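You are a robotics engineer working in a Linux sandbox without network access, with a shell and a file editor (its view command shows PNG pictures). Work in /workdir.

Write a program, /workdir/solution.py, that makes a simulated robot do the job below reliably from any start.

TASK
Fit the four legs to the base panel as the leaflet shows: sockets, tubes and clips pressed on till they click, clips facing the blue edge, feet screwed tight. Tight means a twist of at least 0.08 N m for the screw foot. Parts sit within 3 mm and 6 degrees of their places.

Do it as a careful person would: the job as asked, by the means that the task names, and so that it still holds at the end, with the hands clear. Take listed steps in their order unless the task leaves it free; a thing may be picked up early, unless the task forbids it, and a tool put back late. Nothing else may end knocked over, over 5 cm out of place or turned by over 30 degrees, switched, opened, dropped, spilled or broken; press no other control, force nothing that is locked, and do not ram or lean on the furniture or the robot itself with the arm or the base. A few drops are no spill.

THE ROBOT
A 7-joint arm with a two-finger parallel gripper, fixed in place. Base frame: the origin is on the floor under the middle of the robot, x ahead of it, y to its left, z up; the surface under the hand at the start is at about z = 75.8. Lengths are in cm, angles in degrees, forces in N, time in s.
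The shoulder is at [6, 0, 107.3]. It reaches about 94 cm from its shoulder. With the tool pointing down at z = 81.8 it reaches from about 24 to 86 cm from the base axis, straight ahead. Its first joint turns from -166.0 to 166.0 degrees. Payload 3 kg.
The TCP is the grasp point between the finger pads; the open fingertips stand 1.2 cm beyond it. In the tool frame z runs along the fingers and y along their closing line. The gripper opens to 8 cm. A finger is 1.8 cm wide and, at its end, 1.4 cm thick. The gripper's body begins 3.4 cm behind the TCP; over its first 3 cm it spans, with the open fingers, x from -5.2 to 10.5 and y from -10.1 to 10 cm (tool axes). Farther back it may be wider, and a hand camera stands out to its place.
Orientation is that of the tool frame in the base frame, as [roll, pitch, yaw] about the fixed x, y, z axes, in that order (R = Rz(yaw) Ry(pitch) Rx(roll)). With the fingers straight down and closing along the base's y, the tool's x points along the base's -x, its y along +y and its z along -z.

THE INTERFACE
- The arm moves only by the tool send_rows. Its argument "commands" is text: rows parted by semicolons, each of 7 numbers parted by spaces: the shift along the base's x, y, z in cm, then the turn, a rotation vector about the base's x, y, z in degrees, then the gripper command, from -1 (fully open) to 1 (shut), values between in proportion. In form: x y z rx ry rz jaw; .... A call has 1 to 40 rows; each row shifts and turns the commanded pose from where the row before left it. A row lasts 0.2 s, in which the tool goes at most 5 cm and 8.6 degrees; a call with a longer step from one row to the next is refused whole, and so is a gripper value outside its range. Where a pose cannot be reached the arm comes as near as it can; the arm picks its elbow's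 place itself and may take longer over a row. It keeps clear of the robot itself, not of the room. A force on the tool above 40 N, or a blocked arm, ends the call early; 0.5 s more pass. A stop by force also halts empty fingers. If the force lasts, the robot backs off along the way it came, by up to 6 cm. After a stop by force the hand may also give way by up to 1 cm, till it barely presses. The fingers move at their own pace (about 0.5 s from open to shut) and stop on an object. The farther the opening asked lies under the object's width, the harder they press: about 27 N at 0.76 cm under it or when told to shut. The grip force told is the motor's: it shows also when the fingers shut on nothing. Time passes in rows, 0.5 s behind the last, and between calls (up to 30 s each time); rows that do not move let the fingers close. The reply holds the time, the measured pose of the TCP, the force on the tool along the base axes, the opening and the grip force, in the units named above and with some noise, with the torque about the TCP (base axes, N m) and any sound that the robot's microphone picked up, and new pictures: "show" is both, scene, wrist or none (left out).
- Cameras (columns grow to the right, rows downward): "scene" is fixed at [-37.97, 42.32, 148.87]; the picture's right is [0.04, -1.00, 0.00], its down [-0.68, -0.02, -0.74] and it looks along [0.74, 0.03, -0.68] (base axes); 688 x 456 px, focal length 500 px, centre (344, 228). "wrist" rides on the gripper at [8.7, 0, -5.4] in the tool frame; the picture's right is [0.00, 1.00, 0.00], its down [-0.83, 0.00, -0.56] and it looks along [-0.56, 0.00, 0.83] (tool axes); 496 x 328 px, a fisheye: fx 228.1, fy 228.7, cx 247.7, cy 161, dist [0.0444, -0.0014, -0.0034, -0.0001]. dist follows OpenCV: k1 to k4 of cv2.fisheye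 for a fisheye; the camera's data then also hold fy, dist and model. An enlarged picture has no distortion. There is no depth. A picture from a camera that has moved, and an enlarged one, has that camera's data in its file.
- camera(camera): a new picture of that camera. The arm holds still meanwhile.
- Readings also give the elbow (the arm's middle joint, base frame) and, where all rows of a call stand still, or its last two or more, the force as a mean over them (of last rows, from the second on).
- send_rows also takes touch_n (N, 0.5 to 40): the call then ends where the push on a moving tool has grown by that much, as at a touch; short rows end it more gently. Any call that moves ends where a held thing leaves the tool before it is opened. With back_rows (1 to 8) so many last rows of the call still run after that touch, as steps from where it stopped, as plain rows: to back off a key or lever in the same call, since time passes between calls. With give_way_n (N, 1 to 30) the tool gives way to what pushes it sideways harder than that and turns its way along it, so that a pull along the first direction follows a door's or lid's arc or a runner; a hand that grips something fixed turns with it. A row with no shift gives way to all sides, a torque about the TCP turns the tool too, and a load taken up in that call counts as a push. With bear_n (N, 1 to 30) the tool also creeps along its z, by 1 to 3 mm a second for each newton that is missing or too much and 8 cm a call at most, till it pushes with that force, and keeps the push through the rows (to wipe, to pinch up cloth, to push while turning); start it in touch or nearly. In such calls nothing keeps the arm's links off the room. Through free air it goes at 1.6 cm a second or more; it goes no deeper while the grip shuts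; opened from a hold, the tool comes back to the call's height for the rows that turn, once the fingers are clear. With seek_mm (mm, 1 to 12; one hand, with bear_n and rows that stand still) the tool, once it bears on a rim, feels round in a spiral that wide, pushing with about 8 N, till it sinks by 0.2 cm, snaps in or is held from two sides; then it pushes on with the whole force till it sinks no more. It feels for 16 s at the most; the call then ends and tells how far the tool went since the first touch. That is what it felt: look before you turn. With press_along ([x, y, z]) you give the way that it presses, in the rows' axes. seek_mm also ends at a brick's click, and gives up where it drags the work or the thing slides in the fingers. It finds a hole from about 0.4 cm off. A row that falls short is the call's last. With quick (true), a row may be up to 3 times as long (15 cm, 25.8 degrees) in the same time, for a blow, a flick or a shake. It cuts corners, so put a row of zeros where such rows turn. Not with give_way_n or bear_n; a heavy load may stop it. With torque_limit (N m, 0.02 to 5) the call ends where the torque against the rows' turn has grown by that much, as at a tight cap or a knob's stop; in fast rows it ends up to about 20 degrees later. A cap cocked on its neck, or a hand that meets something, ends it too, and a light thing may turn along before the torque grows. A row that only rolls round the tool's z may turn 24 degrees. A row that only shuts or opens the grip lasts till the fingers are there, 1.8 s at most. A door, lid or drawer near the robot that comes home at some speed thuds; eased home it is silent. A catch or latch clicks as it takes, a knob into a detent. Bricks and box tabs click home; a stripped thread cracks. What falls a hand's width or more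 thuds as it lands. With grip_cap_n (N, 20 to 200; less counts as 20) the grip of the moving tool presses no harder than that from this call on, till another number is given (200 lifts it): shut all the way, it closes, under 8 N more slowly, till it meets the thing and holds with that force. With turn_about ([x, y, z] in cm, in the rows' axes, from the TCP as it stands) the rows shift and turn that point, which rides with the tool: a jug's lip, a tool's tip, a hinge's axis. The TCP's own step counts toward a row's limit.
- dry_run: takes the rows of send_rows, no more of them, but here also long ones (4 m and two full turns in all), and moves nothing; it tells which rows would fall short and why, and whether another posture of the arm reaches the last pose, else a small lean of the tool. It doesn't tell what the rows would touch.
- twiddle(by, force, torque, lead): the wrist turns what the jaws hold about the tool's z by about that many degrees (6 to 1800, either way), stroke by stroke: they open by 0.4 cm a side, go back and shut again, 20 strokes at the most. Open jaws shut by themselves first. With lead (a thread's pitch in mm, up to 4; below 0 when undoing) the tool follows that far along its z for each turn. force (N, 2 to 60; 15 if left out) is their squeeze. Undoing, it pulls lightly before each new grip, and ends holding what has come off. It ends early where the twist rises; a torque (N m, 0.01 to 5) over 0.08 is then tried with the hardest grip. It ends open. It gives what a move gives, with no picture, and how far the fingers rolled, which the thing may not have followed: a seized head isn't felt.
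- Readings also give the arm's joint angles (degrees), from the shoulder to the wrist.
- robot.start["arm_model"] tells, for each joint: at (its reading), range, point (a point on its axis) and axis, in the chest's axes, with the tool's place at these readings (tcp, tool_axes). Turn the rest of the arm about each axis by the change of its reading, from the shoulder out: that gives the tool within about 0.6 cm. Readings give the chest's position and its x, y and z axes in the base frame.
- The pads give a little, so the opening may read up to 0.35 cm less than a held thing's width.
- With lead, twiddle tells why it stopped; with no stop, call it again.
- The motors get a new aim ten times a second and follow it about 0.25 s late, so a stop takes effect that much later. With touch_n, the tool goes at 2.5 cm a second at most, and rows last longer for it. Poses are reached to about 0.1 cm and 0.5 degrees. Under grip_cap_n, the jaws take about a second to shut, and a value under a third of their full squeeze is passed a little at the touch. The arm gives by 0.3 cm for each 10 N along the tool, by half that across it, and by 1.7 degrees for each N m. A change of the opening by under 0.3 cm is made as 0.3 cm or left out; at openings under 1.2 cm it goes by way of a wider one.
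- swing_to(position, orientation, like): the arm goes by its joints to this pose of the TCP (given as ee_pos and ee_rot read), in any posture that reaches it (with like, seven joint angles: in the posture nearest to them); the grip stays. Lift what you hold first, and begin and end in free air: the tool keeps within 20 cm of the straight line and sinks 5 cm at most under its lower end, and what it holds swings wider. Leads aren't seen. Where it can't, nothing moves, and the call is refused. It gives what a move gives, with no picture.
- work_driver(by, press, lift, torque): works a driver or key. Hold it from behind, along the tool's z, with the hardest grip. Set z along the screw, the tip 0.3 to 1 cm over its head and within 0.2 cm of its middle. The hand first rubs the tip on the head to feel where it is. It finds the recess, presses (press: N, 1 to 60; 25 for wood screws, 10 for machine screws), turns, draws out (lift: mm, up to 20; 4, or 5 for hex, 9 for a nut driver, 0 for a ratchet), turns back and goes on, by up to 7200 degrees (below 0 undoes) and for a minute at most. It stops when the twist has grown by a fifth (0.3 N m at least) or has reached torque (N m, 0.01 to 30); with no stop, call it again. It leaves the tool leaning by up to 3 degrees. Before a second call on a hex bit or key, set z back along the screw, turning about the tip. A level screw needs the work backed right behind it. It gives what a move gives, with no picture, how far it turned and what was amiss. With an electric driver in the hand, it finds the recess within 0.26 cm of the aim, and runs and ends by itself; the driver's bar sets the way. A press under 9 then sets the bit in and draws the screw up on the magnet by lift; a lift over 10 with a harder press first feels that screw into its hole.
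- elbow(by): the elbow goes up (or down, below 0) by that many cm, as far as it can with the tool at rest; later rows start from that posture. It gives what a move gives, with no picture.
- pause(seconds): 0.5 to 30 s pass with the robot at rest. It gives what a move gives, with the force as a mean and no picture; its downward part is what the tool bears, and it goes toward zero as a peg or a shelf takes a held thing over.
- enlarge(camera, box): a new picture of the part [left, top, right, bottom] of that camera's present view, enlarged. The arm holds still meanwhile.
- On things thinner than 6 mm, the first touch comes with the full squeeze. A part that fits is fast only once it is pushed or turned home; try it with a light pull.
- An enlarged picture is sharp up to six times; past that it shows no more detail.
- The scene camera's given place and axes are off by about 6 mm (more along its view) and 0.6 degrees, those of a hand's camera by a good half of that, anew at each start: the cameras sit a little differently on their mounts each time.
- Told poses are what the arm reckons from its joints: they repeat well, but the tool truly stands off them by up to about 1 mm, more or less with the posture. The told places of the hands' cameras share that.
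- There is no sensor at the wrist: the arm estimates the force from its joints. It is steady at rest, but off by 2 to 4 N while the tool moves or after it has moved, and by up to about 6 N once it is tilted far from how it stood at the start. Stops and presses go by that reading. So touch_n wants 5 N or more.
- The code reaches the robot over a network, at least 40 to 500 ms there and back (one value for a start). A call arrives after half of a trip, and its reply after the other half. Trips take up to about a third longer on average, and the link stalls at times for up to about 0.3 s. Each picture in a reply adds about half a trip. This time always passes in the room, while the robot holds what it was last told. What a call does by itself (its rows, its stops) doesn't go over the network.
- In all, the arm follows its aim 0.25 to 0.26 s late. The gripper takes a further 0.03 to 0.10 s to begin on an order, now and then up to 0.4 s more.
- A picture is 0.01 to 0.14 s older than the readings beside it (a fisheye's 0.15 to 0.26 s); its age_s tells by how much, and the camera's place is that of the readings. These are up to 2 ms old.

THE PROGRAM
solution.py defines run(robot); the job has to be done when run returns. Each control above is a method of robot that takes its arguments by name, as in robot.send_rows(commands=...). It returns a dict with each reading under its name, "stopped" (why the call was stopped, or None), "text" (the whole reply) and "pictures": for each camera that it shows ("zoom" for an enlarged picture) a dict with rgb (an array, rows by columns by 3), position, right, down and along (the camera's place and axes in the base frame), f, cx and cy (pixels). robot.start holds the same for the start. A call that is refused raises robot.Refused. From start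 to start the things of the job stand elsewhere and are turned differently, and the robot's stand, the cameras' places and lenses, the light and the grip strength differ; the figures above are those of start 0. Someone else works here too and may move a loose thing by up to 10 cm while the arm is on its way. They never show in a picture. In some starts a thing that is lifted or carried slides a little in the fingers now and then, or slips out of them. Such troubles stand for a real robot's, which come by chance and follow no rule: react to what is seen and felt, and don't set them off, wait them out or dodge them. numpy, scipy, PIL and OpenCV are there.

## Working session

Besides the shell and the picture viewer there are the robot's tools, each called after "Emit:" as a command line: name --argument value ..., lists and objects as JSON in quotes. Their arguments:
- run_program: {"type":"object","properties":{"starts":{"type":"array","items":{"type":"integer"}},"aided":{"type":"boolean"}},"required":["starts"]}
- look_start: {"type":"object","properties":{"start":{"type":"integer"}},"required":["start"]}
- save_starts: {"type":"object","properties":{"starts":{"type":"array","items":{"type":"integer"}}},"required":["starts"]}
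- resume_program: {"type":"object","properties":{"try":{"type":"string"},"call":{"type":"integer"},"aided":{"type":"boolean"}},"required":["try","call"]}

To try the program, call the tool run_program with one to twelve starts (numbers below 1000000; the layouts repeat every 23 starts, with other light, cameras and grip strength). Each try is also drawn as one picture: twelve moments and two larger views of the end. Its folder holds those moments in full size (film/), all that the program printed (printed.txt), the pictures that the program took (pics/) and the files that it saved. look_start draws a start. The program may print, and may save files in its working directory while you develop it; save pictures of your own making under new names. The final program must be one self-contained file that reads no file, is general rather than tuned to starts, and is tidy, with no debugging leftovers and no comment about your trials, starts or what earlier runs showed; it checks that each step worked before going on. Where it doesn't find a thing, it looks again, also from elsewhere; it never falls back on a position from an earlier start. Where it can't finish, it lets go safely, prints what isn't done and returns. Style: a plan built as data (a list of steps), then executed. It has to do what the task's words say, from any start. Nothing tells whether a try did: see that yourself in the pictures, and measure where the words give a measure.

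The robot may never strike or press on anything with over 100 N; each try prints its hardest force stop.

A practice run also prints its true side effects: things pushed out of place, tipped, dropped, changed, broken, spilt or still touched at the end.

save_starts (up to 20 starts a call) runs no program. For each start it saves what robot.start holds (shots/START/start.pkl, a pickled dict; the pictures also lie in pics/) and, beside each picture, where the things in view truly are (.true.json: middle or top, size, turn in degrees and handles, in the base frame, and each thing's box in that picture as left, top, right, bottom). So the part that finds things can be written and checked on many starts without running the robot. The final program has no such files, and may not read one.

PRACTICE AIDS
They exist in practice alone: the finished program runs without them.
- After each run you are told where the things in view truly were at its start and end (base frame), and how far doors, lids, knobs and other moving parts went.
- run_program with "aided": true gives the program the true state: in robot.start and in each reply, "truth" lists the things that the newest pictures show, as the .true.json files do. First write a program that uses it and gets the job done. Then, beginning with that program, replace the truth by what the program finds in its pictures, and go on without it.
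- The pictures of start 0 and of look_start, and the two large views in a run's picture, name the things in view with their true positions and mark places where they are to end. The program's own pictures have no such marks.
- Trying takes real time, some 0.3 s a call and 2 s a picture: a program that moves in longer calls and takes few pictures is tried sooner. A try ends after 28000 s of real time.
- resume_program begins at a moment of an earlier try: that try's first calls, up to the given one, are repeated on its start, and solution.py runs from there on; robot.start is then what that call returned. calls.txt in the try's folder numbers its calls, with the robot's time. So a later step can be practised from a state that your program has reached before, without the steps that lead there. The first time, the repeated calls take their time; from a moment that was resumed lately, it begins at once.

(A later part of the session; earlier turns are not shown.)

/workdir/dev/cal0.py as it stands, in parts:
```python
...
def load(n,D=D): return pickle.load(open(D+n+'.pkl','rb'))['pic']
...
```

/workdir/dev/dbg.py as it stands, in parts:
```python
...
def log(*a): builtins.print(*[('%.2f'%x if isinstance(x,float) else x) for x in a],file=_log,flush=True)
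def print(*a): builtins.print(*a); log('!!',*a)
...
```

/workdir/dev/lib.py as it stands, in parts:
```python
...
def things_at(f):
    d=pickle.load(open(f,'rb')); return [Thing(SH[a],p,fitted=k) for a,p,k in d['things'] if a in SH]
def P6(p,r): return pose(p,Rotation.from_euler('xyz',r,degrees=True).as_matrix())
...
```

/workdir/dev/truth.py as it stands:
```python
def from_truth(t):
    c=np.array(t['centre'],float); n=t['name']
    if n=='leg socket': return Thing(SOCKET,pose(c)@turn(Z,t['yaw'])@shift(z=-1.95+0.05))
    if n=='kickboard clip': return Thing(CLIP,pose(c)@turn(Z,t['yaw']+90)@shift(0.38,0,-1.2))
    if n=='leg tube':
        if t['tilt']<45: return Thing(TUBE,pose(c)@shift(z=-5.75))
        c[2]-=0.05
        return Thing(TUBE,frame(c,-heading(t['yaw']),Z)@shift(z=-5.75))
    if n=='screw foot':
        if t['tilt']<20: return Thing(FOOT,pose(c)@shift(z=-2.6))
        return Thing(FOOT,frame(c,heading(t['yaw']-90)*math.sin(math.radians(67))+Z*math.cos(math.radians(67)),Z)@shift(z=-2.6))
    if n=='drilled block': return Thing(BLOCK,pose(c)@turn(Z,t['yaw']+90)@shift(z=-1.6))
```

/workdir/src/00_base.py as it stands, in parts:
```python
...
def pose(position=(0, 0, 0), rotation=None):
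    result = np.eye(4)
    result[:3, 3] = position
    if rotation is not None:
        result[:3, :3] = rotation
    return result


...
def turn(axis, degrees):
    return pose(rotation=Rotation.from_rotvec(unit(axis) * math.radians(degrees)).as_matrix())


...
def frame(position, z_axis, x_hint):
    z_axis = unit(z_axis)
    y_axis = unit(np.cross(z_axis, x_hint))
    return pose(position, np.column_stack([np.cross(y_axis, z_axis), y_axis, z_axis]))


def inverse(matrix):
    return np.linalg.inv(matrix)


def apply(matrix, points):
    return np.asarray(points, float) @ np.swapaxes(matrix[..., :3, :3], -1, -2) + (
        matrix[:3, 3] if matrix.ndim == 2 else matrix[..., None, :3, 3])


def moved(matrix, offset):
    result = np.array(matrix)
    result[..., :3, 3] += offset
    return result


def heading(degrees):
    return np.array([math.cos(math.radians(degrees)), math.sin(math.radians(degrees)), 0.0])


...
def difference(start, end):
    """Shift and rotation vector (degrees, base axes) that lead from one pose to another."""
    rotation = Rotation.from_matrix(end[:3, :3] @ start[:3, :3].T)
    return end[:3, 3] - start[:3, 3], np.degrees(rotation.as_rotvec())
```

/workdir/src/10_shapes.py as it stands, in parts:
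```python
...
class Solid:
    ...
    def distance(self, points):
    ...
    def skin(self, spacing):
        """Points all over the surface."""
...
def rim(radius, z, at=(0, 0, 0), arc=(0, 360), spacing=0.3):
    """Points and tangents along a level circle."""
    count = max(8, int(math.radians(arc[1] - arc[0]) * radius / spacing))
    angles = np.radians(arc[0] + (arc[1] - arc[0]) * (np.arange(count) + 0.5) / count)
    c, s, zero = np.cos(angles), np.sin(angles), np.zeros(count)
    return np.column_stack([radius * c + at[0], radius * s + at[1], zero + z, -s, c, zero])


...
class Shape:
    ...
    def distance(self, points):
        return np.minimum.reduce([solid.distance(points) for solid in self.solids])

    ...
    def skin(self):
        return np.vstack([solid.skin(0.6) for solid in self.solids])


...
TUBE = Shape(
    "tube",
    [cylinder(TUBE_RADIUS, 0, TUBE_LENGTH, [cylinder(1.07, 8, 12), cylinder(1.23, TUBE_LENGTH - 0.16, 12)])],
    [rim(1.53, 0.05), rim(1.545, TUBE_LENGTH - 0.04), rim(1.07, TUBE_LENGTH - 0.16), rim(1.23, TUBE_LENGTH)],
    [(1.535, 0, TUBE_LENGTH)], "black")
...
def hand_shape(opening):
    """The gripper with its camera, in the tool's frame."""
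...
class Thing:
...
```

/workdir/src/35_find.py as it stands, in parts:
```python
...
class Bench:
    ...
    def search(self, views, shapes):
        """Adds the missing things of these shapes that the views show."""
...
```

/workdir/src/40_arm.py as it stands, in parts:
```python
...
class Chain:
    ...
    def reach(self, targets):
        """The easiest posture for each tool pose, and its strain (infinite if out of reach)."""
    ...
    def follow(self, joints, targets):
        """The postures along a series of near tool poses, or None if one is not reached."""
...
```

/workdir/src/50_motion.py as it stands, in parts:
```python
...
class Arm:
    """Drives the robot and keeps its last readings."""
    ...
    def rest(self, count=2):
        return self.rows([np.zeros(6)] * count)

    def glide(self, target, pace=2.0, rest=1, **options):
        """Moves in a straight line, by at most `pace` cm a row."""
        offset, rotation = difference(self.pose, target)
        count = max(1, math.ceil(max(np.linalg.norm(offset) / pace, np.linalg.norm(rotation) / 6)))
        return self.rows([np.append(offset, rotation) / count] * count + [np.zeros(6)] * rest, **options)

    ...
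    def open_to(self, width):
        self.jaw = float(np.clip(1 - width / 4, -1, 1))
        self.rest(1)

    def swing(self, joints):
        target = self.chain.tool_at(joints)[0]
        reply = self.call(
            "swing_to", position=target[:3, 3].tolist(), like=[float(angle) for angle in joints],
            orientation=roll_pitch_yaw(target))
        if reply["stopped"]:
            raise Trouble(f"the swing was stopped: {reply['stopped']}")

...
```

```bash
cd /workdir && ls runs/014_start28/film | head -20; python - <<'E'
exec(open('/workdir/dev/lib.py').read())
th=things_at('runs/014_start28/v0377.pkl'); T=P6([48.47,36.97,81.8],[-178.7,-48.2,-171.2])
for i,s in enumerate(hand_shape(6.8).solids):
    p=apply(T,s.skin(0.3))
    for t in th:
        d=t.distance(p)
        if d.min()<3: print(i,t.shape.name,t.middle,'gap %.2f'%d.min(),'tool pt',apply(inverse(T),p[d.argmin()]),'world',p[d.argmin()])
for t in th:
    if t.shape is TUBE:
        top=apply(t.pose,rim(1.55,11.5,spacing=1.2)[:,:3]); print(t.middle, apply(inverse(T),top).mean(0))
E
grep -E 'ft_t|^37[3-8]' runs/014_start28/calls.txt | cut -c1-200 | head
```

```text
00_0s.png
01_18s.png
02_86s.png
03_115s.png
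04_143s.png
05_180s.png
06_246s.png
07_309s.png
08_383s.png
09_473s.png
10_655s.png
11_732s.png
7 tube [62.39 34.07 82.1 ] gap 1.10 tool pt [ -3.   -5.4 -11.5] world [59.79 33.52 87.31]
8 tube [62.39 34.07 82.1 ] gap 2.87 tool pt [-5.2 -2.2 -8.8] world [58.72 36.53 83.82]
11 tube [62.39 34.07 82.1 ] gap 0.92 tool pt [ -3.14  -3.36 -13.17] world [60.76 35.78 88.28]
[41.18 55.28 82.1 ] [ 7.45 19.19 -1.19]
[62.39 34.07 82.1 ] [ -4.36  -5.31 -13.84]
[29.58 43.69 82.1 ] [16.27  9.73  8.9 ]
[50.79 22.47 82.1 ] [  4.46 -14.77  -3.76]
373 669.8 s send_rows
374 671.8 s swing_to
375 673.1 s send_rows
376 674.5 s send_rows
377 675.8 s send_rows
378 676.1 s enlarge
```

View /workdir/runs/014_start28/film.png

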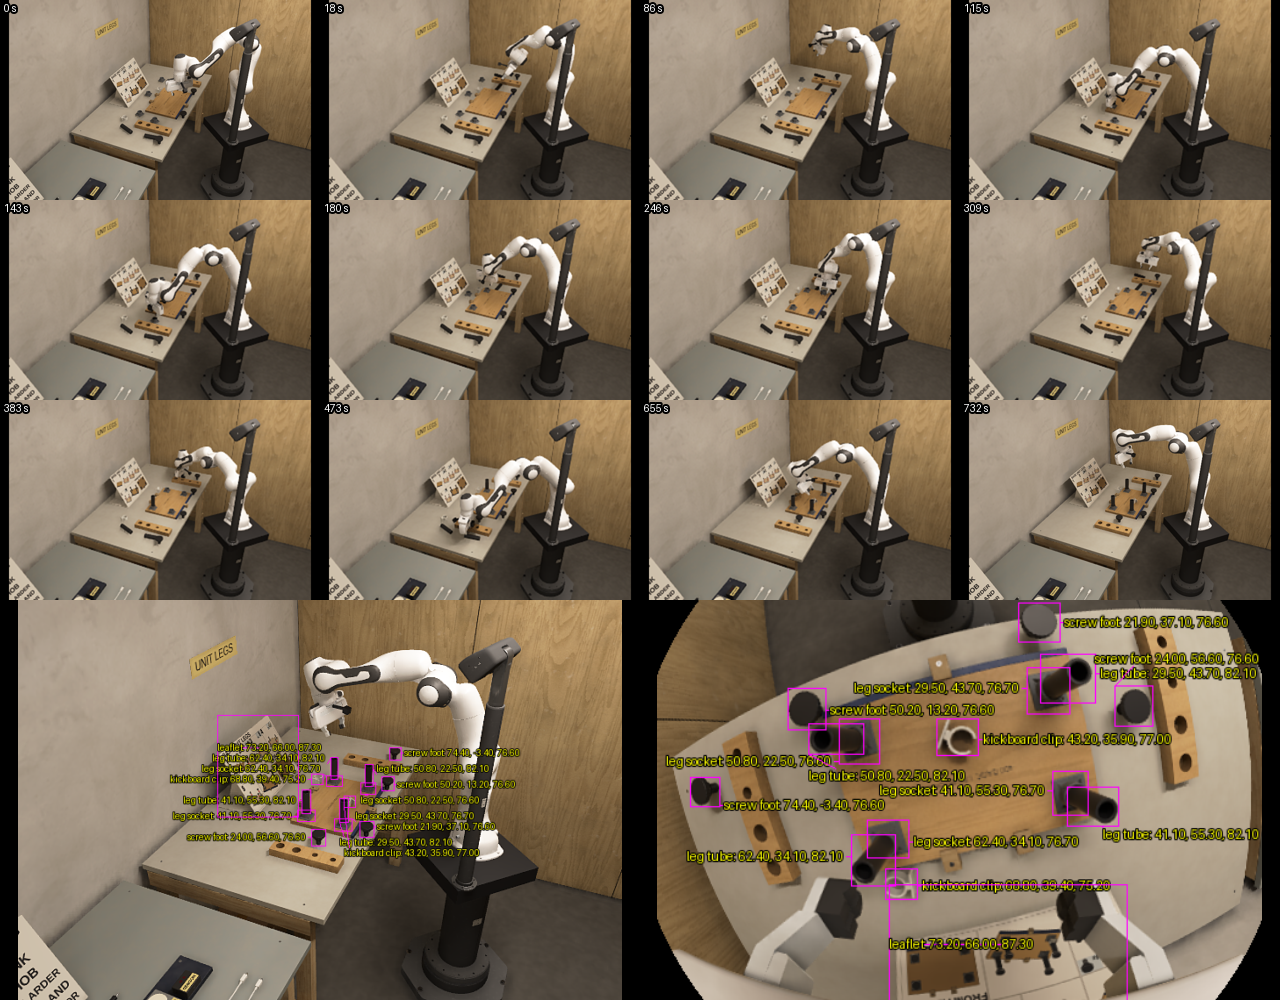

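```bash
cd /workdir && python - <<'E'
import cv2,numpy as np,glob
ims=[]
for f in ['runs/014_start28/film/10_655s.png','runs/014_start28/film/11_732s.png','runs/014_start28/film/09_473s.png','runs/014_start28/film/02_86s.png']:
    a=cv2.imread(f); print(a.shape)
print(open('runs/014_start28/calls.txt').read()[:300])
import pickle
s=pickle.load(open('shots/0/start.pkl','rb')); print(s['arm_model']['range'], s['arm_model']['at'])
E
ls runs/014_start28/pics | head -5; cat dev/e1.py | head -30; sed -n 1,30p dev/x0.py
```

```text
(400, 640, 3)
(400, 640, 3)
(400, 640, 3)
(400, 640, 3)
1 0.1 s camera
2 4.0 s swing_to
3 4.9 s send_rows
4 5.2 s enlarge
5 8.1 s swing_to
6 9.1 s send_rows
7 9.3 s enlarge
8 12.0 s swing_to
9 14.3 s swing_to
10 15.2 s send_rows
11 15.5 s enlarge
12 17.5 s swing_to
13 18.5 s send_rows
14 18.7 s enlarge
15 21.9 s swing_to
16 23.6 s send_rows
17 23.8 s enl
[[-164.0, 164.0], [-99.0, 99.0], [-164.0, 164.0], [6.0, 174.0], [-164.0, 164.0], [-33.0, 179.0], [-209.0, 119.0]] [46.84, -0.26, 0.03, 130.0, 0.0, 50.27, 46.86]
000_scene.json
000_scene.png
000_wrist.json
000_wrist.png
001_scene.json
def run(robot):
    x=X(robot); t0=time.time()
    x.cam('w0'); x.zoom('wz0',[0,0,496,328]); x.zoom('wz1',[124,82,372,246]); x.zoom('wz2',[10,10,200,136])
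    def view(name,P,head,dist,size,elev=90):
        # camera looks at P with given elevation
        R=rot(rz(head)@[0,1,0],-(34.2-(90-elev)))@down(head)
        along=R@[-.562,0,.827]
        p=np.array(P)-dist*along-R@[8.7,0,-5.4]
        x.go(p,R); x.go(p,R)
        x.zoom_at(name,P,size)
    view('panel_top',[47,39,75.8],225,32,36)
    x.cam('panel_raw')
    view('sock_top',[24.1,45.2,76],241,16,8)
    view('sock_side',[24.1,45.2,76],241,20,8,45)
    view('clip_top',[30.2,53.7,75.2],228,16,7)
    view('clip_side',[30.2,53.7,75.2],228,20,7,45)
    view('foot_lie',[11.2,49.7,75.9],267,18,8)
    view('tube_top',[6.1,60.3,75.6],262,20,14)
    view('tube_end',[16.1,67.1,75.6],222,24,10,45)
    view('block',[22.9,62.4,77],223+90,26,22)
    for i,h in enumerate([180,270,225]):
        x.go([20,45,100],down(h)); x.zoom_at(f'hand{i}',[20,45,107],26,'scene')
    print(time.time()-t0)
import math, pickle, time
import numpy as np, cv2
from PIL import Image
from scipy.spatial.transform import Rotation as Rot
np.set_printoptions(precision=2, suppress=True, linewidth=160)
import builtins
_f=open('log.txt','w')
def print(*a): builtins.print(*a,file=_f,flush=True)
def unit(v):
    v=np.asarray(v,float); return v/np.linalg.norm(v)
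def rz(a): return Rot.from_euler('z',a,degrees=True).as_matrix()
def rot(ax,a): return Rot.from_rotvec(unit(ax)*np.radians(a)).as_matrix()
def down(xdir):
    "tool down, tool x at heading xdir"
    return rz(xdir)@np.diag([1.,-1,-1])
class X:
    def __init__(s,robot):
        s.r=robot; s.last=robot.start; s.jaw=-1; s.n=0; s.log=[]; s.sync(); s.quiet=False
    def sync(s): s.cp,s.cR=s.p,s.R
    @property
    def p(s): return np.array(s.last['ee_pos'],float)
    @property
    def R(s): return Rot.from_euler('xyz',s.last['ee_rot'],degrees=True).as_matrix()
    def say(s,tag=''):
        l=s.last
        if s.quiet: return
        extra=[t for t in l['text'].split('\n') if not t.startswith(('clock','ee_','force:','ft_','gripper_w','grip_f','joint a','elbow','chest','joints allow'))]
        print(tag,'t',l['clock'],'p',l['ee_pos'],'r',l['ee_rot'],'F',l['force'],'w',l['gripper_width'],l['grip_force'],'|'.join(e.split('; the commanded')[0] for e in extra if not e.startswith('mean f')))
    def rows(s,rows,tag='',**k):
        s.last=s.r.send_rows(commands=';'.join(' '.join('%.4f'%v for v in r) for r in rows),**k); s.say(tag)
```

```bash
cd /workdir && grep -n -A3 -B4 '== tube 1' runs/014_start28/log.txt | cut -c1-200; cat > dev/probe.py <<'E'
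def run(robot):
    import pickle as pk
    st=dict(robot.start); full=pk.load(open('/workdir/shots/5/start.pkl','rb'))
    log(list(st))
    for k in ('arm_model','pictures'): st.setdefault(k,full[k])
    class Rb:
        start=st; Refused=robot.Refused
        def __getattr__(s,n): return getattr(robot,n)
    arm=Arm(Rb()); top=np.array([41.1,55.3,87.87]); tube=Thing(TUBE,pose(top-11.5*Z))
    arm.open_to(2); arm.glide(moved(arm.pose,18*Z),3)
    skin=np.vstack([s.skin(0.3) for s in hand_shape(2).solids])
    out=[]
    probes=[(0,y,z) for z in (-4,-7,-10,-12.5,-14) for y in (-10,-6.5,-3,3,6.5,10) if not (z==-14 and abs(y)>7)]
    probes+=[(r,0,z) for r in (0,30,60,90,120,150,180,-30,-60,-90,-120,-150) for z in (-14.5,-17.5)]
    for roll,y,z in probes:
        T=frame((0,0,0),heading(90),Z)@turn(Z,roll); T[:3,3]=top-T[:3,:3]@[0,y,z]
        p=apply(T,skin); near=np.hypot(*(p-top).T[:2])<1.55
        h=top[2]-p[near,2].min() if near.any() else 0
        hi=moved(T,max(h+3.5,13 if roll else 7)*Z)
        try:
            if np.linalg.norm(difference(arm.pose,hi)[1])>40:
                j,s=arm.chain.reach(hi); arm.glide(moved(arm.pose,(106-arm.pose[2,3])*Z),3); arm.swing(arm.chain.follow(j[0],[moved(hi,(106-hi[2,3])*Z)])[0])
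            arm.glide(moved(hi,max(0,arm.pose[2,3]-hi[2,3])*Z),3,rest=0); arm.glide(hi,3,rest=2); f0=arm.force; t0=np.array(arm.reply['ft_torque'])
            ok=arm.glide(moved(T,max(h-3,1)*Z),0.35,rest=2,touch_n=7); txt=arm.reply['text']
            arm.rest(3)
            log('PROBE',roll,y,z,'model %.2f real %.2f'%(h,arm.pose[2,3]-top[2]),'free' if ok else '','leant' if 'leant' in txt else '','F',(arm.force-f0)@arm.pose[:3,:3],'tq',(np.array(arm.reply['ft_torque'])-t0)@arm.pose[:3,:3])
            arm.glide(hi,3,rest=0)
        except Exception as e: log('PROBE',roll,y,z,'ERR',e)
E
dev/mk dev/probe.py; grep -n 'swing\|enlarge' runs/014_start28/calls.txt | sed -n '95,110p'
```

```text
248-    201 send_ 352.10 [41.22, 55.24, 85.48] [128.0, -89.8, 7.0] F [2.8, -2.0, 1.5] w 5.05 q    
249-    202 send_ 354.20 [36.95, 59.48, 85.28] [124.8, -89.0, 10.1] F [2.3, -0.9, 1.0] w 5.05 q    
250-    203 picture [41.2 55.3 82.1] 8.00
251-confirm 203 score 0.79 off [-0.02 -0.03 -0.  ] [0.  0.4 0. ] TRUE-goal [-0.08  0.02 -0.  ] yaw 135.0 tilt 0
252:== tube 1 T 412.87
253-    204 swing 359.80 [36.82, 59.52, 96.2] [124.6, -89.0, 10.4] F [1.3, -0.7, 0.2] w 5.05 q [87, 66, -12, 53, -61, 116, -58] dq 1.0  
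254-    205 swing 361.30 [51.92, 49.28, 92.66] [168.2, -58.3, -45.5] F [0.2, -1.0, 0.6] w 5.05 q [64, 51, -5, 69, -45, 95, -57] dq 1.5  
255-    206 swing 362.90 [60.82, 38.82, 93.74] [179.2, -28.5, -69.9] F [1.2, -2.0, -0.1] w 5.05 q [43, 36, -1, 86, -27, 72, -56] dq 1.3  
247:247 434.4 s swing_to
249:249 436.0 s enlarge
255:255 447.9 s swing_to
256:256 449.2 s swing_to
258:258 450.8 s enlarge
264:264 467.8 s swing_to
265:265 471.3 s swing_to
267:267 472.9 s enlarge
273:273 485.5 s swing_to
274:274 487.9 s swing_to
276:276 489.5 s enlarge
290:290 510.3 s enlarge
292:292 529.8 s swing_to
293:293 531.9 s swing_to
295:295 533.4 s enlarge
301:301 545.7 s swing_to
```

Emit:
resume_program --try "014_start28" --call 204

```text
start 28: the program ran to its end; ended at 883 s after 266 calls; force stops 0; side effects: none; picture: runs/015_start28/film.png
truly, at the start (base frame, cm): leg socket middle [38.0, 68.0, 75.9], turned 118.0 degrees; leg socket middle [84.2, 30.4, 75.9], turned -139.0 degrees; leg socket middle [24.9, 60.0, 75.9], turned 14.0 degrees; leg socket middle [64.2, 51.5, 75.9], turned -130.0 degrees; leg tube middle [23.4, 83.2, 75.6], turned -158.0 degrees; leg tube middle [85.1, 10.8, 75.6], turned -148.0 degrees; leg tube middle [7.3, 68.6, 75.6], turned 51.0 degrees; leg tube middle [65.1, 21.2, 75.6], turned 132.0 degrees; kickboard clip middle [37.6, 81.1, 75.2], turned -171.0 degrees; kickboard clip middle [68.8, 39.4, 75.2], turned -145.0 degrees; screw foot middle [0.6, 65.7, 76.6], turned -20.0 degrees; screw foot middle [50.2, 13.2, 76.6], turned -156.0 degrees; screw foot middle [21.9, 37.1, 76.6], turned -16.0 degrees; drilled block middle [16.9, 64.4, 75.6], turned -45.0 degrees
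truly, at the end (base frame, cm): leg socket middle [41.3, 55.5, 77.0], turned -45.0 degrees; leg socket middle [50.8, 22.5, 76.7], turned -45.0 degrees; leg socket middle [62.4, 34.1, 76.8], turned -135.0 degrees; leg socket middle [29.5, 43.7, 76.7], turned -135.0 degrees; leg tube middle [23.4, 83.2, 75.6], turned -158.0 degrees; leg tube middle [85.1, 10.8, 75.6], turned -148.0 degrees; leg tube middle [7.3, 68.6, 75.6], turned 51.0 degrees; leg tube middle [41.8, 56.0, 82.4], turned 135.0 degrees; kickboard clip middle [37.6, 81.1, 75.2], turned -171.0 degrees; kickboard clip middle [68.8, 39.4, 75.2], turned -145.0 degrees; screw foot middle [0.6, 65.7, 76.6], turned -20.0 degrees; screw foot middle [50.2, 13.2, 76.6], turned -156.0 degrees; screw foot middle [21.9, 37.1, 76.6], turned -16.0 degrees; screw foot middle [74.4, -3.4, 76.6], turned -150.0 degrees; drilled block middle [16.9, 64.4, 75.6], turned -45.0 degrees; leaflet middle [73.2, 66.0, 87.3], turned -44.0 degrees
```

```bash
cd /workdir && grep -v '^    ' runs/015_start28/log.txt | cut -c1-170
```

```text
['stopped', 'text', 'clock', 'ee_pos', 'ee_rot', 'force', 'ft_torque', 'gripper_width', 'grip_force', 'joint angles', 'elbow', 'chest position', 'chest axes', '2.09 times
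PROBE 0 -10 -4 model 2.10 real 1.87   F [ 1.95 -1.46 -0.89] tq [-0.06 -0.    0.31]
PROBE 0 -6.50 -4 model 2.10 real 1.78   F [-0.75 -1.08  0.06] tq [-0.09  0.11  0.01]
PROBE 0 -3 -4 model 5.20 real 5.13   F [ 0.96 -0.96 -0.35] tq [-0.08 -0.12  0.01]
PROBE 0 3 -4 model 5.20 real 2.25 free  F [0.92 1.44 0.35] tq [ 0.13 -0.36  0.  ]
PROBE 0 6.50 -4 model 2.10 real 1.76   F [ 1.05 -0.09  0.09] tq [ 0.01 -0.1  -0.1 ]
PROBE 0 10 -4 model 2.10 real 1.72   F [ 0.79 -0.64 -0.19] tq [-0.06 -0.08  0.09]
PROBE 0 -10 -7 model 3.00 real 2.21   F [-0.57  1.82  1.28] tq [ 0.26 -0.05  0.04]
PROBE 0 -6.50 -7 model 3.00 real 2.43   F [ 0.04 -0.23 -0.77] tq [-0.02 -0.07  0.16]
PROBE 0 -3 -7 model 5.20 real 5.17   F [ 0.53 -1.63 -0.48] tq [-0.11 -0.15 -0.08]
PROBE 0 3 -7 model 5.20 real 5.16   F [ 1.78 -1.6  -1.68] tq [-0.04 -0.19 -0.05]
PROBE 0 6.50 -7 model 3.00 real 1.73   F [0.1  0.25 0.15] tq [-0.    0.09  0.04]
PROBE 0 10 -7 model 3.00 real 1.68   F [-0.35 -0.76 -1.14] tq [-0.09  0.02  0.07]
PROBE 0 -10 -10 model 3.00 real 2.66   F [ 0.8  -0.6  -0.98] tq [-0.25 -0.12  0.2 ]
PROBE 0 -6.50 -10 model 3.00 real 3.22   F [2.2  1.18 1.39] tq [ 0.18 -0.32  0.13]
PROBE 0 -3 -10 model 5.20 real 4.01   F [ 0.04 -0.94  0.37] tq [-0.06 -0.1   0.1 ]
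PROBE 0 3 -10 model 5.20 real 3.76   F [-0.79 -1.48  0.71] tq [-0.15  0.06  0.16]
PROBE 0 6.50 -10 model 3.00 real 1.87   F [ 1.26  1.11 -0.28] tq [ 0.17 -0.17 -0.16]
PROBE 0 10 -10 model 3.00 real 1.61   F [ 0.31 -0.98 -0.11] tq [-0.11 -0.05  0.1 ]
PROBE 0 -10 -12.50 model 3.00 real 2.71   F [-0.38 -0.1  -0.62] tq [-0.02 -0.07  0.01]
PROBE 0 -6.50 -12.50 model 3.00 real 3.31   F [ 1.25 -0.35  0.27] tq [-0.03 -0.17  0.09]
PROBE 0 -3 -12.50 model 4.34 real 4.06   F [ 0.63 -0.04 -0.55] tq [-0.02 -0.11  0.02]
PROBE 0 3 -12.50 model 4.34 real 3.86   F [ 0.12 -1.03  0.14] tq [-0.07 -0.05  0.01]
PROBE 0 6.50 -12.50 model 3.00 real 1.18 free  F [ 3.1  -0.65  0.51] tq [ 0.1  -0.41 -0.01]
PROBE 0 10 -12.50 model 3.00 real 1.06 free  F [ 0.94 -0.41  0.43] tq [-0.03 -0.11  0.06]
PROBE 0 -6.50 -14 model -2.02 real 3.29   F [1.22 0.88 0.1 ] tq [ 0.   -0.19  0.22]
PROBE 0 -3 -14 model 4.34 real 4.02   F [0.87 0.29 0.1 ] tq [ 0.14 -0.14  0.04]
PROBE 0 3 -14 model 4.34 real 3.81   F [ 2.31 -0.96 -0.17] tq [ 0.04 -0.23 -0.03]
PROBE 0 6.50 -14 model 0.00 real 1.05 free  F [ 0.4  -1.12 -0.68] tq [-0.19 -0.06 -0.01]
PROBE 0 0 -14.50 model 4.60 real 4.41   F [ 0.73  0.86 -1.38] tq [0.09 0.06 0.08]
PROBE 0 0 -17.50 model 4.60 real 4.57  leant F [0.16 0.58 1.59] tq [ 0.14 -0.02 -0.08]
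PROBE 30 0 -14.50 model 4.60 real 4.74  leant F [-0.08 -0.56 -0.69] tq [-0.03  0.01 -0.1 ]
PROBE 30 0 -17.50 model 4.60 real 4.75  leant F [ 0.28 -0.03  0.02] tq [-0.19  0.01  0.04]
PROBE 60 0 -14.50 model 4.60 real 4.91   F [ 0.27 -1.56  0.46] tq [-0.09  0.1  -0.07]
PROBE 60 0 -17.50 model 4.60 real 4.80  leant F [-0.4   0.3  -0.87] tq [-0.09  0.07 -0.01]
PROBE 90 0 -14.50 model 4.60 real 4.99   F [-0.02 -2.05  2.6 ] tq [-0.19  0.06 -0.05]
PROBE 90 0 -17.50 model 4.60 real 4.86  leant F [-0.42 -0.8   0.72] tq [-0.05  0.02  0.03]
PROBE 120 0 -14.50 model 4.60 real 4.86   F [ 0.31 -1.38 -0.58] tq [-0.16 -0.05 -0.05]
PROBE 120 0 -17.50 model 4.60 real 4.96  leant F [ 1.54 -0.2   1.33] tq [ 0.01 -0.05  0.02]
PROBE 150 0 -14.50 model 4.60 real 5.96 free  F [-0.52  0.16  0.52] tq [-0.04  0.11  0.08]
PROBE 150 0 -17.50 model 4.60 real 7.83 free  F [-0.59 -0.5  -1.83] tq [0.02 0.07 0.02]
PROBE 180 0 -14.50 model 4.60 real 11.81 free  F [-0.97  0.25 -0.  ] tq [-0.04  0.09  0.07]
PROBE 180 0 -17.50 model 4.60 real 12.86 free  F [-0.6  -0.01  0.19] tq [-0.08 -0.   -0.  ]
PROBE -30 0 -14.50 model 4.60 real 4.94   F [1.36 0.21 0.21] tq [ 0.05 -0.33 -0.17]
PROBE -30 0 -17.50 model 4.60 real 4.43   F [2.19 0.38 2.58] tq [-0.08 -0.18 -0.04]
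PROBE -60 0 -14.50 model 4.60 real 7.46   F [1.37 0.9  0.99] tq [ 0.03 -0.34  0.2 ]
PROBE -60 0 -17.50 model 4.60 real 4.48   F [2.08 0.72 1.43] tq [ 0.19 -0.25  0.18]
PROBE -90 0 -14.50 model 4.60 real 8.85   F [0.08 0.53 0.16] tq [ 0.03 -0.06  0.01]
PROBE -90 0 -17.50 model 4.60 real 4.99  leant F [-0.29 -0.97 -0.99] tq [ 0.02 -0.03 -0.02]
PROBE -120 0 -14.50 model 11.68 real 8.78 free  F [-0.07  1.43  0.33] tq [ 0.19  0.05 -0.1 ]
PROBE -120 0 -17.50 model 4.60 real 4.70   F [-0.88  0.64  1.  ] tq [0.04 0.09 0.12]
PROBE -150 0 -14.50 model 11.68 real 8.76 free  F [-0.15  0.36  0.58] tq [0.07 0.02 0.12]
PROBE -150 0 -17.50 model 4.60 real 4.97  leant F [-1.86  0.27 -0.25] tq [-0.07  0.2  -0.02]
```

```bash
cd /workdir && ls runs/00*/ | grep -i hand; python - <<'E'
import cv2,glob,numpy as np
fs=sorted(glob.glob('/workdir/runs/00*/hand*.png')); print(fs)
ims=[cv2.resize(cv2.imread(f),(480,480)) for f in fs[:3]]
cv2.imwrite('/tmp/m.png',np.hstack(ims))
E
```

```text
hand0.pkl
hand0.png
hand1.pkl
hand1.png
hand2.pkl
hand2.png
hand0.pkl
hand0.png
hand1.pkl
hand1.png
hand2.pkl
hand2.png
['/workdir/runs/003_start0/hand0.png', '/workdir/runs/003_start0/hand1.png', '/workdir/runs/003_start0/hand2.png', '/workdir/runs/005_start0/hand0.png', '/workdir/runs/005_start0/hand1.png', '/workdir/runs/005_start0/hand2.png']
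```

View /tmp/m.png

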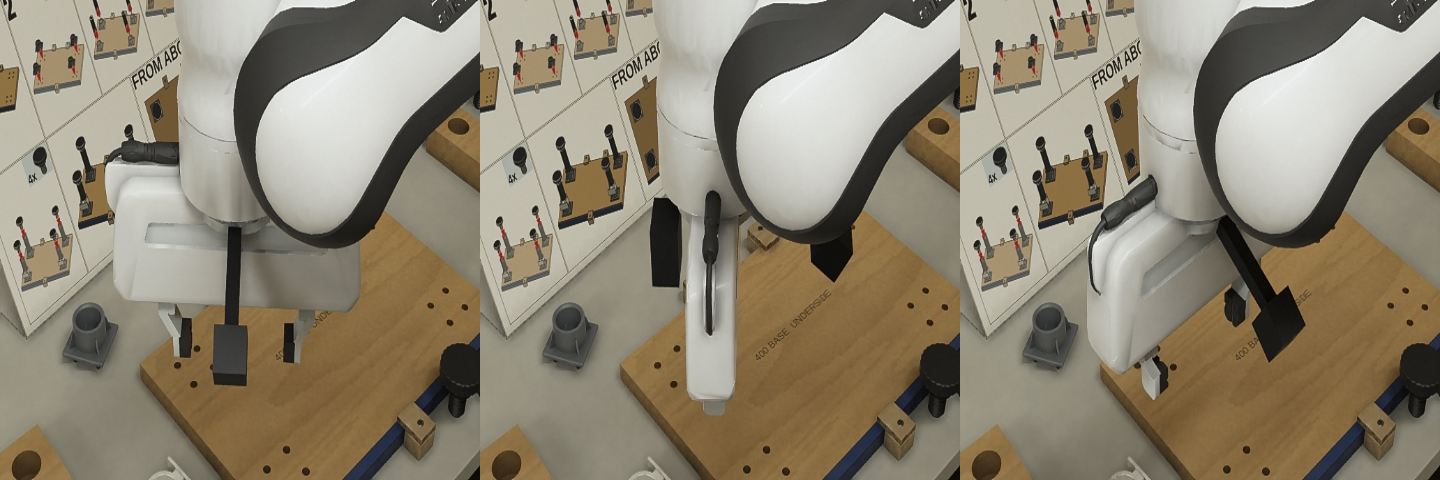

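```bash
cd /workdir && sed -n '/== foot 3/,$p' runs/014_start27/log.txt | cut -c1-200 | head -42; echo ------; grep -B8 -A2 'no clear way' runs/014_start23/log.txt | cut -c1-200; echo -----; grep -B6 -A2 -E 'refused|no clear way' runs/014_start36/log.txt | cut -c1-200
```

```text
== foot 3 T 1282.89
take foot [15.43 32.87 76.62] (15, 0) cost 1.59 open 7.30 path 2
    534 send_ 1349.50 [22.29, 36.6, 95.74] [-179.4, 0.1, -60.5] F [-0.2, -1.2, -0.9] w 7.40 q    
    535 swing 1351.70 [13.9, 33.43, 95.54] [-179.9, -15.4, -19.5] F [-1.3, -2.2, 0.3] w 7.40 q [76, -24, 6, 162, -18, 46, -66] dq 1.3  
    536 swing 1353.40 [13.92, 33.4, 84.54] [-179.7, -15.3, -19.6] F [-0.8, -3.2, 1.5] w 7.40 q [72, -3, 6, 163, -36, 26, -49] dq 3.6  
    537 send_ 1355.10 [13.92, 33.41, 84.55] [179.8, -15.4, -19.9] F [-1.9, -2.6, 0.8] w 7.40 q    
    538 picture [15.4 32.9 76.6] 5.50
see_again 538 [ 0.05 -0.02 -0.02] score 0.75 TRUE-est [-0.08 -0.05 -0.01] yaw 120.0 tilt 0
    539 send_ 1357.50 [13.94, 33.39, 84.45] [179.8, -15.3, -19.4] F [-1.4, -1.3, 1.0] w 7.40 q    
    540 send_ 1361.30 [15.54, 32.89, 78.71] [-179.9, -15.7, -19.6] F [-2.2, -2.0, -0.9] w 7.40 q   {'touch_n': 9} 
    541 send_ 1362.80 [15.42, 32.83, 78.7] [-179.9, -15.7, -20.1] F [-1.1, -1.9, -0.2] w 7.40 q    
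    542 send_ 1364.90 [15.46, 32.88, 78.69] [180.0, -15.3, -20.1] F [-1.8, -2.2, -0.4] w 5.25 q    
took w 5.25
    543 send_ 1367.10 [15.44, 32.85, 82.27] [180.0, -15.3, -20.1] F [-1.4, -2.1, -1.6] w 5.25 q    
!! put in the front right foot: there is no way to set the part down
recover
    544 send_ 1370.30 [15.47, 32.84, 84.25] [180.0, -15.3, -20.0] F [-1.6, -2.1, -2.6] w 5.25 q    
set_down [41.7  34.72 78.38] 140
!! put in the front right foot: there is no way to set the part down
recover
    545 send_ 1373.20 [15.42, 32.88, 86.25] [180.0, -15.3, -20.1] F [-1.7, -3.6, -3.2] w 5.25 q    
set_down [41.7  34.72 78.38] 140
!! put in the front right foot: there is no way to set the part down
recover
    546 send_ 1376.00 [15.42, 32.85, 88.29] [180.0, -15.3, -20.1] F [-2.0, -2.1, -2.8] w 5.22 q    
set_down [41.7  34.72 78.38] 140
!! put in the front right foot: there is no way to set the part down
recover
    547 send_ 1378.90 [15.44, 32.83, 90.27] [180.0, -15.3, -20.0] F [-0.1, -2.8, -1.7] w 5.22 q    
set_down [41.7  34.72 78.38] 140
!! put in the front right foot: there is no way to set the part down
    548 send_ 1382.20 [15.47, 32.88, 92.28] [180.0, -15.3, -20.0] F [-1.3, -1.9, -2.7] w 5.22 q    
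set_down [41.7  34.72 78.38] 140
    549 swing 1384.50 [22.57, 27.94, 101.79] [-180.0, -11.9, -80.1] F [-1.6, -0.8, -2.6] w 5.22 q [62, -31, 0, 156, -8, 65, -33] dq 2.2  
    550 swing 1386.70 [36.71, 29.84, 88.98] [-179.9, -15.1, -139.8] F [-2.6, 0.2, -0.5] w 5.22 q [47, 5, -3, 140, 1, 50, 3] dq 3.1  
    551 swing 1388.30 [41.74, 34.71, 83.93] [-180.0, -15.2, -139.8] F [-4.0, -2.1, -0.5] w 5.22 q [42, 21, 2, 126, 0, 48, 3] dq 1.4  
    552 send_ 1389.90 [41.74, 34.76, 84.08] [179.7, -14.8, -140.2] F [-2.5, -2.8, -2.2] w 5.22 q    
    553 picture [41.7 34.8 82. ] 6.50
see_load 553 score 0.70 tcp moved [-0.08 -0.04 -0.03] [-0.  0. -0.] TRUE-est [-0.03  0.    0.03] yaw 0.0 tilt 1
    554 send_ 1392.70 [41.54, 34.65, 81.49] [-179.5, -14.9, -140.4] F [-1.3, -2.7, -1.0] w 5.22 q    
    555 send_ 1394.90 [41.55, 34.67, 80.53] [-179.9, -15.2, -140.3] F [-0.1, -1.2, -0.0] w 5.22 q   {'touch_n': 9} 
    556 send_ 1396.30 [41.59, 34.72, 80.55] [-179.9, -15.2, -140.3] F [-0.5, -1.7, -0.9] w 7.33 q    
------
    325 send_ 533.00 [54.26, 18.96, 85.59] [-12.2, -89.4, -12.6] F [-3.3, 1.6, 7.7] w 2.99 q    
    326 send_ 534.40 [54.26, 18.96, 85.58] [-14.5, -89.3, -10.2] F [-3.6, -0.1, 1.8] w 5.08 q    
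    327 send_ 536.70 [59.72, 16.35, 85.29] [-40.4, -89.6, 15.4] F [-4.2, 0.1, 1.8] w 5.08 q    
    328 picture [54.4 18.9 82.1] 8.00
confirm 328 score 0.72 off [-0.07  0.04 -0.03] [ 0.1  0.2 -0. ] TRUE-goal [-0.06  0.06  0.  ] yaw -8.0 tilt 0
== clip 2 T 620.24
take clip [30.22 53.77 75.22] (270, 35, 1.4) cost 7.12 open 6.77 path 2
    329 send_ 538.80 [59.71, 16.36, 85.29] [-37.1, -89.6, 12.2] F [-4.1, 0.0, 2.0] w 6.79 q    
!! press on the front left clip: there is no clear way for the arm
recover
    330 send_ 540.50 [59.71, 16.36, 85.29] [-37.1, -89.6, 12.1] F [-4.1, 0.0, 2.0] w 7.97 q    
--
    335 picture [30.2 53.8 75.8] 19
    336 swing 549.70 [34.22, 55.47, 97.61] [169.2, -13.2, -85.7] F [-0.6, 1.9, -0.9] w 7.97 q [60, 28, 3, 91, 1, 78, -31] dq 2.5  
    337 send_ 550.60 [34.21, 55.48, 97.61] [169.2, -13.2, -85.6] F [-0.7, 2.1, 0.0] w 7.97 q    
    338 picture [30.2 53.8 75.8] 19
stock [0, 0, 0, 0, 0] l0.90 b0.77 b0.67 f0.79 f0.79 c0.68 c0.68 f0.67 f0.55 T 630.41
== clip 2 T 630.41
take clip [30.2  53.75 75.22] (270, 35, 1.4) cost 7.84 open 6.77 path 2
    339 send_ 552.80 [34.21, 55.48, 97.61] [169.2, -13.2, -85.6] F [-0.6, 2.1, 0.1] w 6.79 q    
!! press on the front left clip: there is no clear way for the arm
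recover
    340 send_ 554.30 [34.21, 55.48, 97.61] [169.2, -13.2, -85.6] F [-0.6, 2.1, 0.1] w 7.97 q    
-----
    181 send_ 300.80 [80.64, 27.21, 75.62] [179.9, -0.1, -16.3] F [0.4, -1.7, -1.4] w 5.12 q   {'touch_n': 9} 
    182 send_ 302.10 [80.72, 27.25, 75.54] [179.9, -0.1, -16.3] F [-0.1, -1.6, -0.8] w 5.12 q    
    183 send_ 303.60 [80.72, 27.26, 75.53] [179.9, -0.1, -16.2] F [-0.5, -0.9, -1.2] w 3.04 q    
took w 3.04
    184 send_ 305.50 [80.73, 27.3, 79.0] [179.9, -0.1, -16.2] F [-0.2, -0.6, -2.6] w 3.04 q    
    185 swing 305.50 [80.73, 27.3, 79.0] [179.9, -0.1, -16.2] F [-0.2, -0.6, -2.6] w 3.04 q [20, 72, 0, 44, 0, 64, -144] dq 85.3  
!! press on the rear left tube: swing_to was refused: it found no way there; nothing moved
recover
    186 send_ 307.60 [80.72, 27.32, 81.04] [179.9, -0.1, -16.2] F [1.3, -1.1, -2.6] w 3.04 q    
--
    571 send_ 1175.30 [51.22, 16.45, 97.81] [171.6, -11.3, -146.8] F [-0.9, -1.2, -1.0] w 8.00 q    
    572 picture [48.8 18.7 75.8] 19
stock [0, 0, 0, 0, 0] l0.89 b0.84 b0.72 f0.72 T 1205.38
== foot 3 T 1205.38
take foot [48.44  9.33 75.89] (67, 0) cost 7.67 open 7.30 path 2
    573 send_ 1178.70 [51.22, 16.45, 97.81] [171.6, -11.3, -146.8] F [-0.9, -1.2, -0.9] w 7.28 q    
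!! put in the front right foot: there is no clear way for the arm
recover
    574 send_ 1180.20 [51.22, 16.45, 97.81] [171.6, -11.3, -146.8] F [-0.9, -1.2, -0.9] w 8.00 q    
```

```bash
cd /workdir && python - <<'E'
import re,glob,numpy as np
for f in sorted(glob.glob('runs/014_*/log.txt')):
    v=[];dq=[]
    for l in open(f):
        if ' swing ' in l and l.startswith('    '):
            v.append(np.linalg.norm(eval(re.search(r'F (\[.*?\])',l)[1]))); dq.append(float(re.search(r'dq ([\d.]+)',l)[1]))
    print(f,len(v),np.sort(v)[-4:].round(1),np.sort(dq)[-6:])
E
grep -h -E '^(see_load|aim|confirm)' runs/014_start*/log.txt | python -c "
import sys,re,numpy as np
L=[l for l in sys.stdin]
def arr(s): return np.array([float(x) for x in s.split()])
sl=[(float(re.search(r'score ([\d.]+)',l)[1]),*[arr(x) for x in re.findall(r'\[(.*?)\]',l)[:2]],l) for l in L if l.startswith('see_load')]
print(len(sl),'scores',np.sort([s[0] for s in sl])[:8])
for s in sl:
    if np.abs(s[1]).max()>0.25 or np.abs(s[2]).max()>1.6: print(s[3].strip())
c=[l for l in L if l.startswith('confirm')]
print(len(c),sum('FAILED' in l for l in c),np.sort([float(re.search(r'score ([\d.]+)',l)[1]) for l in c if 'score' in l])[:8])
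print('off',np.sort([np.linalg.norm(arr(re.search(r'off \[(.*?)\]',l)[1])) for l in c if 'score' in l])[-8:])
print('aim',np.sort([np.linalg.norm(arr(re.search(r'\[(.*?)\]',l)[1])) for l in L if l.startswith('aim')])[-8:])
"; grep -c seek_mm runs/014_*/log.txt; grep -h '^bore' runs/014_*/log.txt | awk '{print $4}' | sort -n | tr '\n' ' '; grep -h -E 'path 4|set_down' runs/014_*/log.txt | cut -c1-100 | head -30
```

```text
runs/014_start23/log.txt 123 [5.4 5.4 5.5 5.7] [ 3.8  4.3  4.9  5.1  8.4 24.5]
runs/014_start27/log.txt 120 [5.1 5.3 6.  6.1] [ 5.   5.7  7.4  9.5 12.  19.5]
runs/014_start28/log.txt 97 [2.8 2.8 2.9 8.1] [ 3.7  4.4  4.5  4.8  5.5 14.1]
runs/014_start30/log.txt 98 [3.4 3.4 3.6 3.9] [11.8 11.9 13.1 13.1 15.4 22.3]
runs/014_start34/log.txt 110 [3.4 3.4 3.6 3.8] [ 5.8  6.4  6.7  7.7  8.4 11.3]
runs/014_start36/log.txt 132 [4.3 4.7 5.4 5.6] [ 6.1  7.   7.   7.3 10.2 85.3]
91 scores [0.46 0.48 0.49 0.49 0.54 0.54 0.54 0.55]
see_load 391 score 0.64 tcp moved [-0.21  0.02 -1.01] [ 0.3 21.3 -0.7] TRUE-est [ 0.13 -0.09 -0.87] yaw 51.0 tilt 0
see_load 421 score 0.79 tcp moved [-0.33  0.06  0.58] [-0.2  0.1 -0.7] TRUE-est [-0.08 -0.09 -0.04] yaw -44.0 tilt 0
see_load 159 score 0.65 tcp moved [ 0.01 -0.02  1.43] [ 0.4 -0.5 -0.4] TRUE-est [-0.    0.04 -0.03] yaw -45.0 tilt 1
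see_load 269 score 0.62 tcp moved [ 0.07 -0.07 -0.27] [-0.   1.5 -0.1] TRUE-est [ 0.06 -0.11 -0.09] yaw 110.0 tilt 2
see_load 181 score 0.70 tcp moved [-0.01 -0.05 -0.01] [-0.   2.  -0.1] TRUE-est [-0.    0.07 -0.04] yaw -18.0 tilt 3
see_load 288 score 0.77 tcp moved [ 0.53 -0.02  0.19] [ 0.   1.3 -0.3] TRUE-est [ 0.05 -0.11 -0.45] yaw -95.0 tilt 0
see_load 475 score 0.65 tcp moved [ 0.18 -0.03 -0.11] [-0.2  2.6 -0.7] TRUE-est [ 0.12  0.08 -0.13] yaw -101.0 tilt 0
see_load 224 score 0.76 tcp moved [-0.27  0.   -0.01] [ 0.  -0.3 -0.1] TRUE-est [-0.1   0.15 -0.12] yaw -70.0 tilt 0
see_load 536 score 0.49 tcp moved [ 0.27  0.02 -0.18] [0.2 2.1 0.2] TRUE-est [-0.23 -0.03 -0.13] yaw -78.0 tilt 0
115 0 [0.58 0.58 0.63 0.63 0.64 0.64 0.65 0.65]
off [0.15264338 0.15556349 0.1584298  0.16643317 0.19209373 0.19874607
 0.34467376 0.42118879]
aim [0.08246211 0.08544004 0.11401754 0.12806248 0.18973666 0.20615528
 0.21377558 0.29832868]
runs/014_start23/log.txt:0
runs/014_start27/log.txt:0
runs/014_start28/log.txt:0
runs/014_start30/log.txt:0
runs/014_start34/log.txt:0
runs/014_start36/log.txt:0
0.00 None None 0.03 0.03 0.03 0.04 0.06 0.07 0.07 0.09 0.14 0.51 0.55 0.56 0.56 0.58 0.61 0.63 0.63 0.63 0.66 0.67 0.68 0.71 0.71 0.71 0.71 0.76 0.77 0.85 0.85 0.86 0.87 0.88 0.91 0.93 0.96 1.01 1.02 1.05 1.06 1.07 1.10 1.14 1.17 1.22 1.33 1.43 1.44 1.48 1.49 1.52 1.54 1.60 1.61 1.71 set_down [52.38 38.17 77.35] 1
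set_down [46.72 32.51 77.  ] 1
take tube [35.15 11.89 75.53] (8.2, 115, 0.6) cost 6.28 open 5.10 path 4
set_down [41.7  34.72 77.35] 1
set_down [41.7  34.72 77.  ] 1
set_down [41.7  34.72 77.  ] 1
set_down [41.7  34.72 78.38] 140
set_down [41.7  34.72 78.38] 140
set_down [41.7  34.72 78.38] 140
set_down [41.7  34.72 78.38] 140
set_down [41.7  34.72 78.38] 140
set_down [24.07 56.56 76.58] 1
set_down [43.16 36.05 77.35] 1
set_down [43.16 36.05 77.  ] 1
take tube [59.25 42.68 75.56] (8.2, 90, 0) cost 6.53 open 5.10 path 4
take tube [33.57  8.21 75.55] (10.2, -78, 0) cost 9.09 open 4.30 path 4
take tube [75.5  39.62 75.58] (5.5, 90, 0) cost 8.68 open 5.10 path 4
set_down [50.98  5.   76.99] 1
set_down [69.05  4.94 77.35] 126
set_down [69.05  4.94 77.35] 1
set_down [61.05  4.95 77.35] 1
set_down [61.05  4.95 77.  ] 1
```

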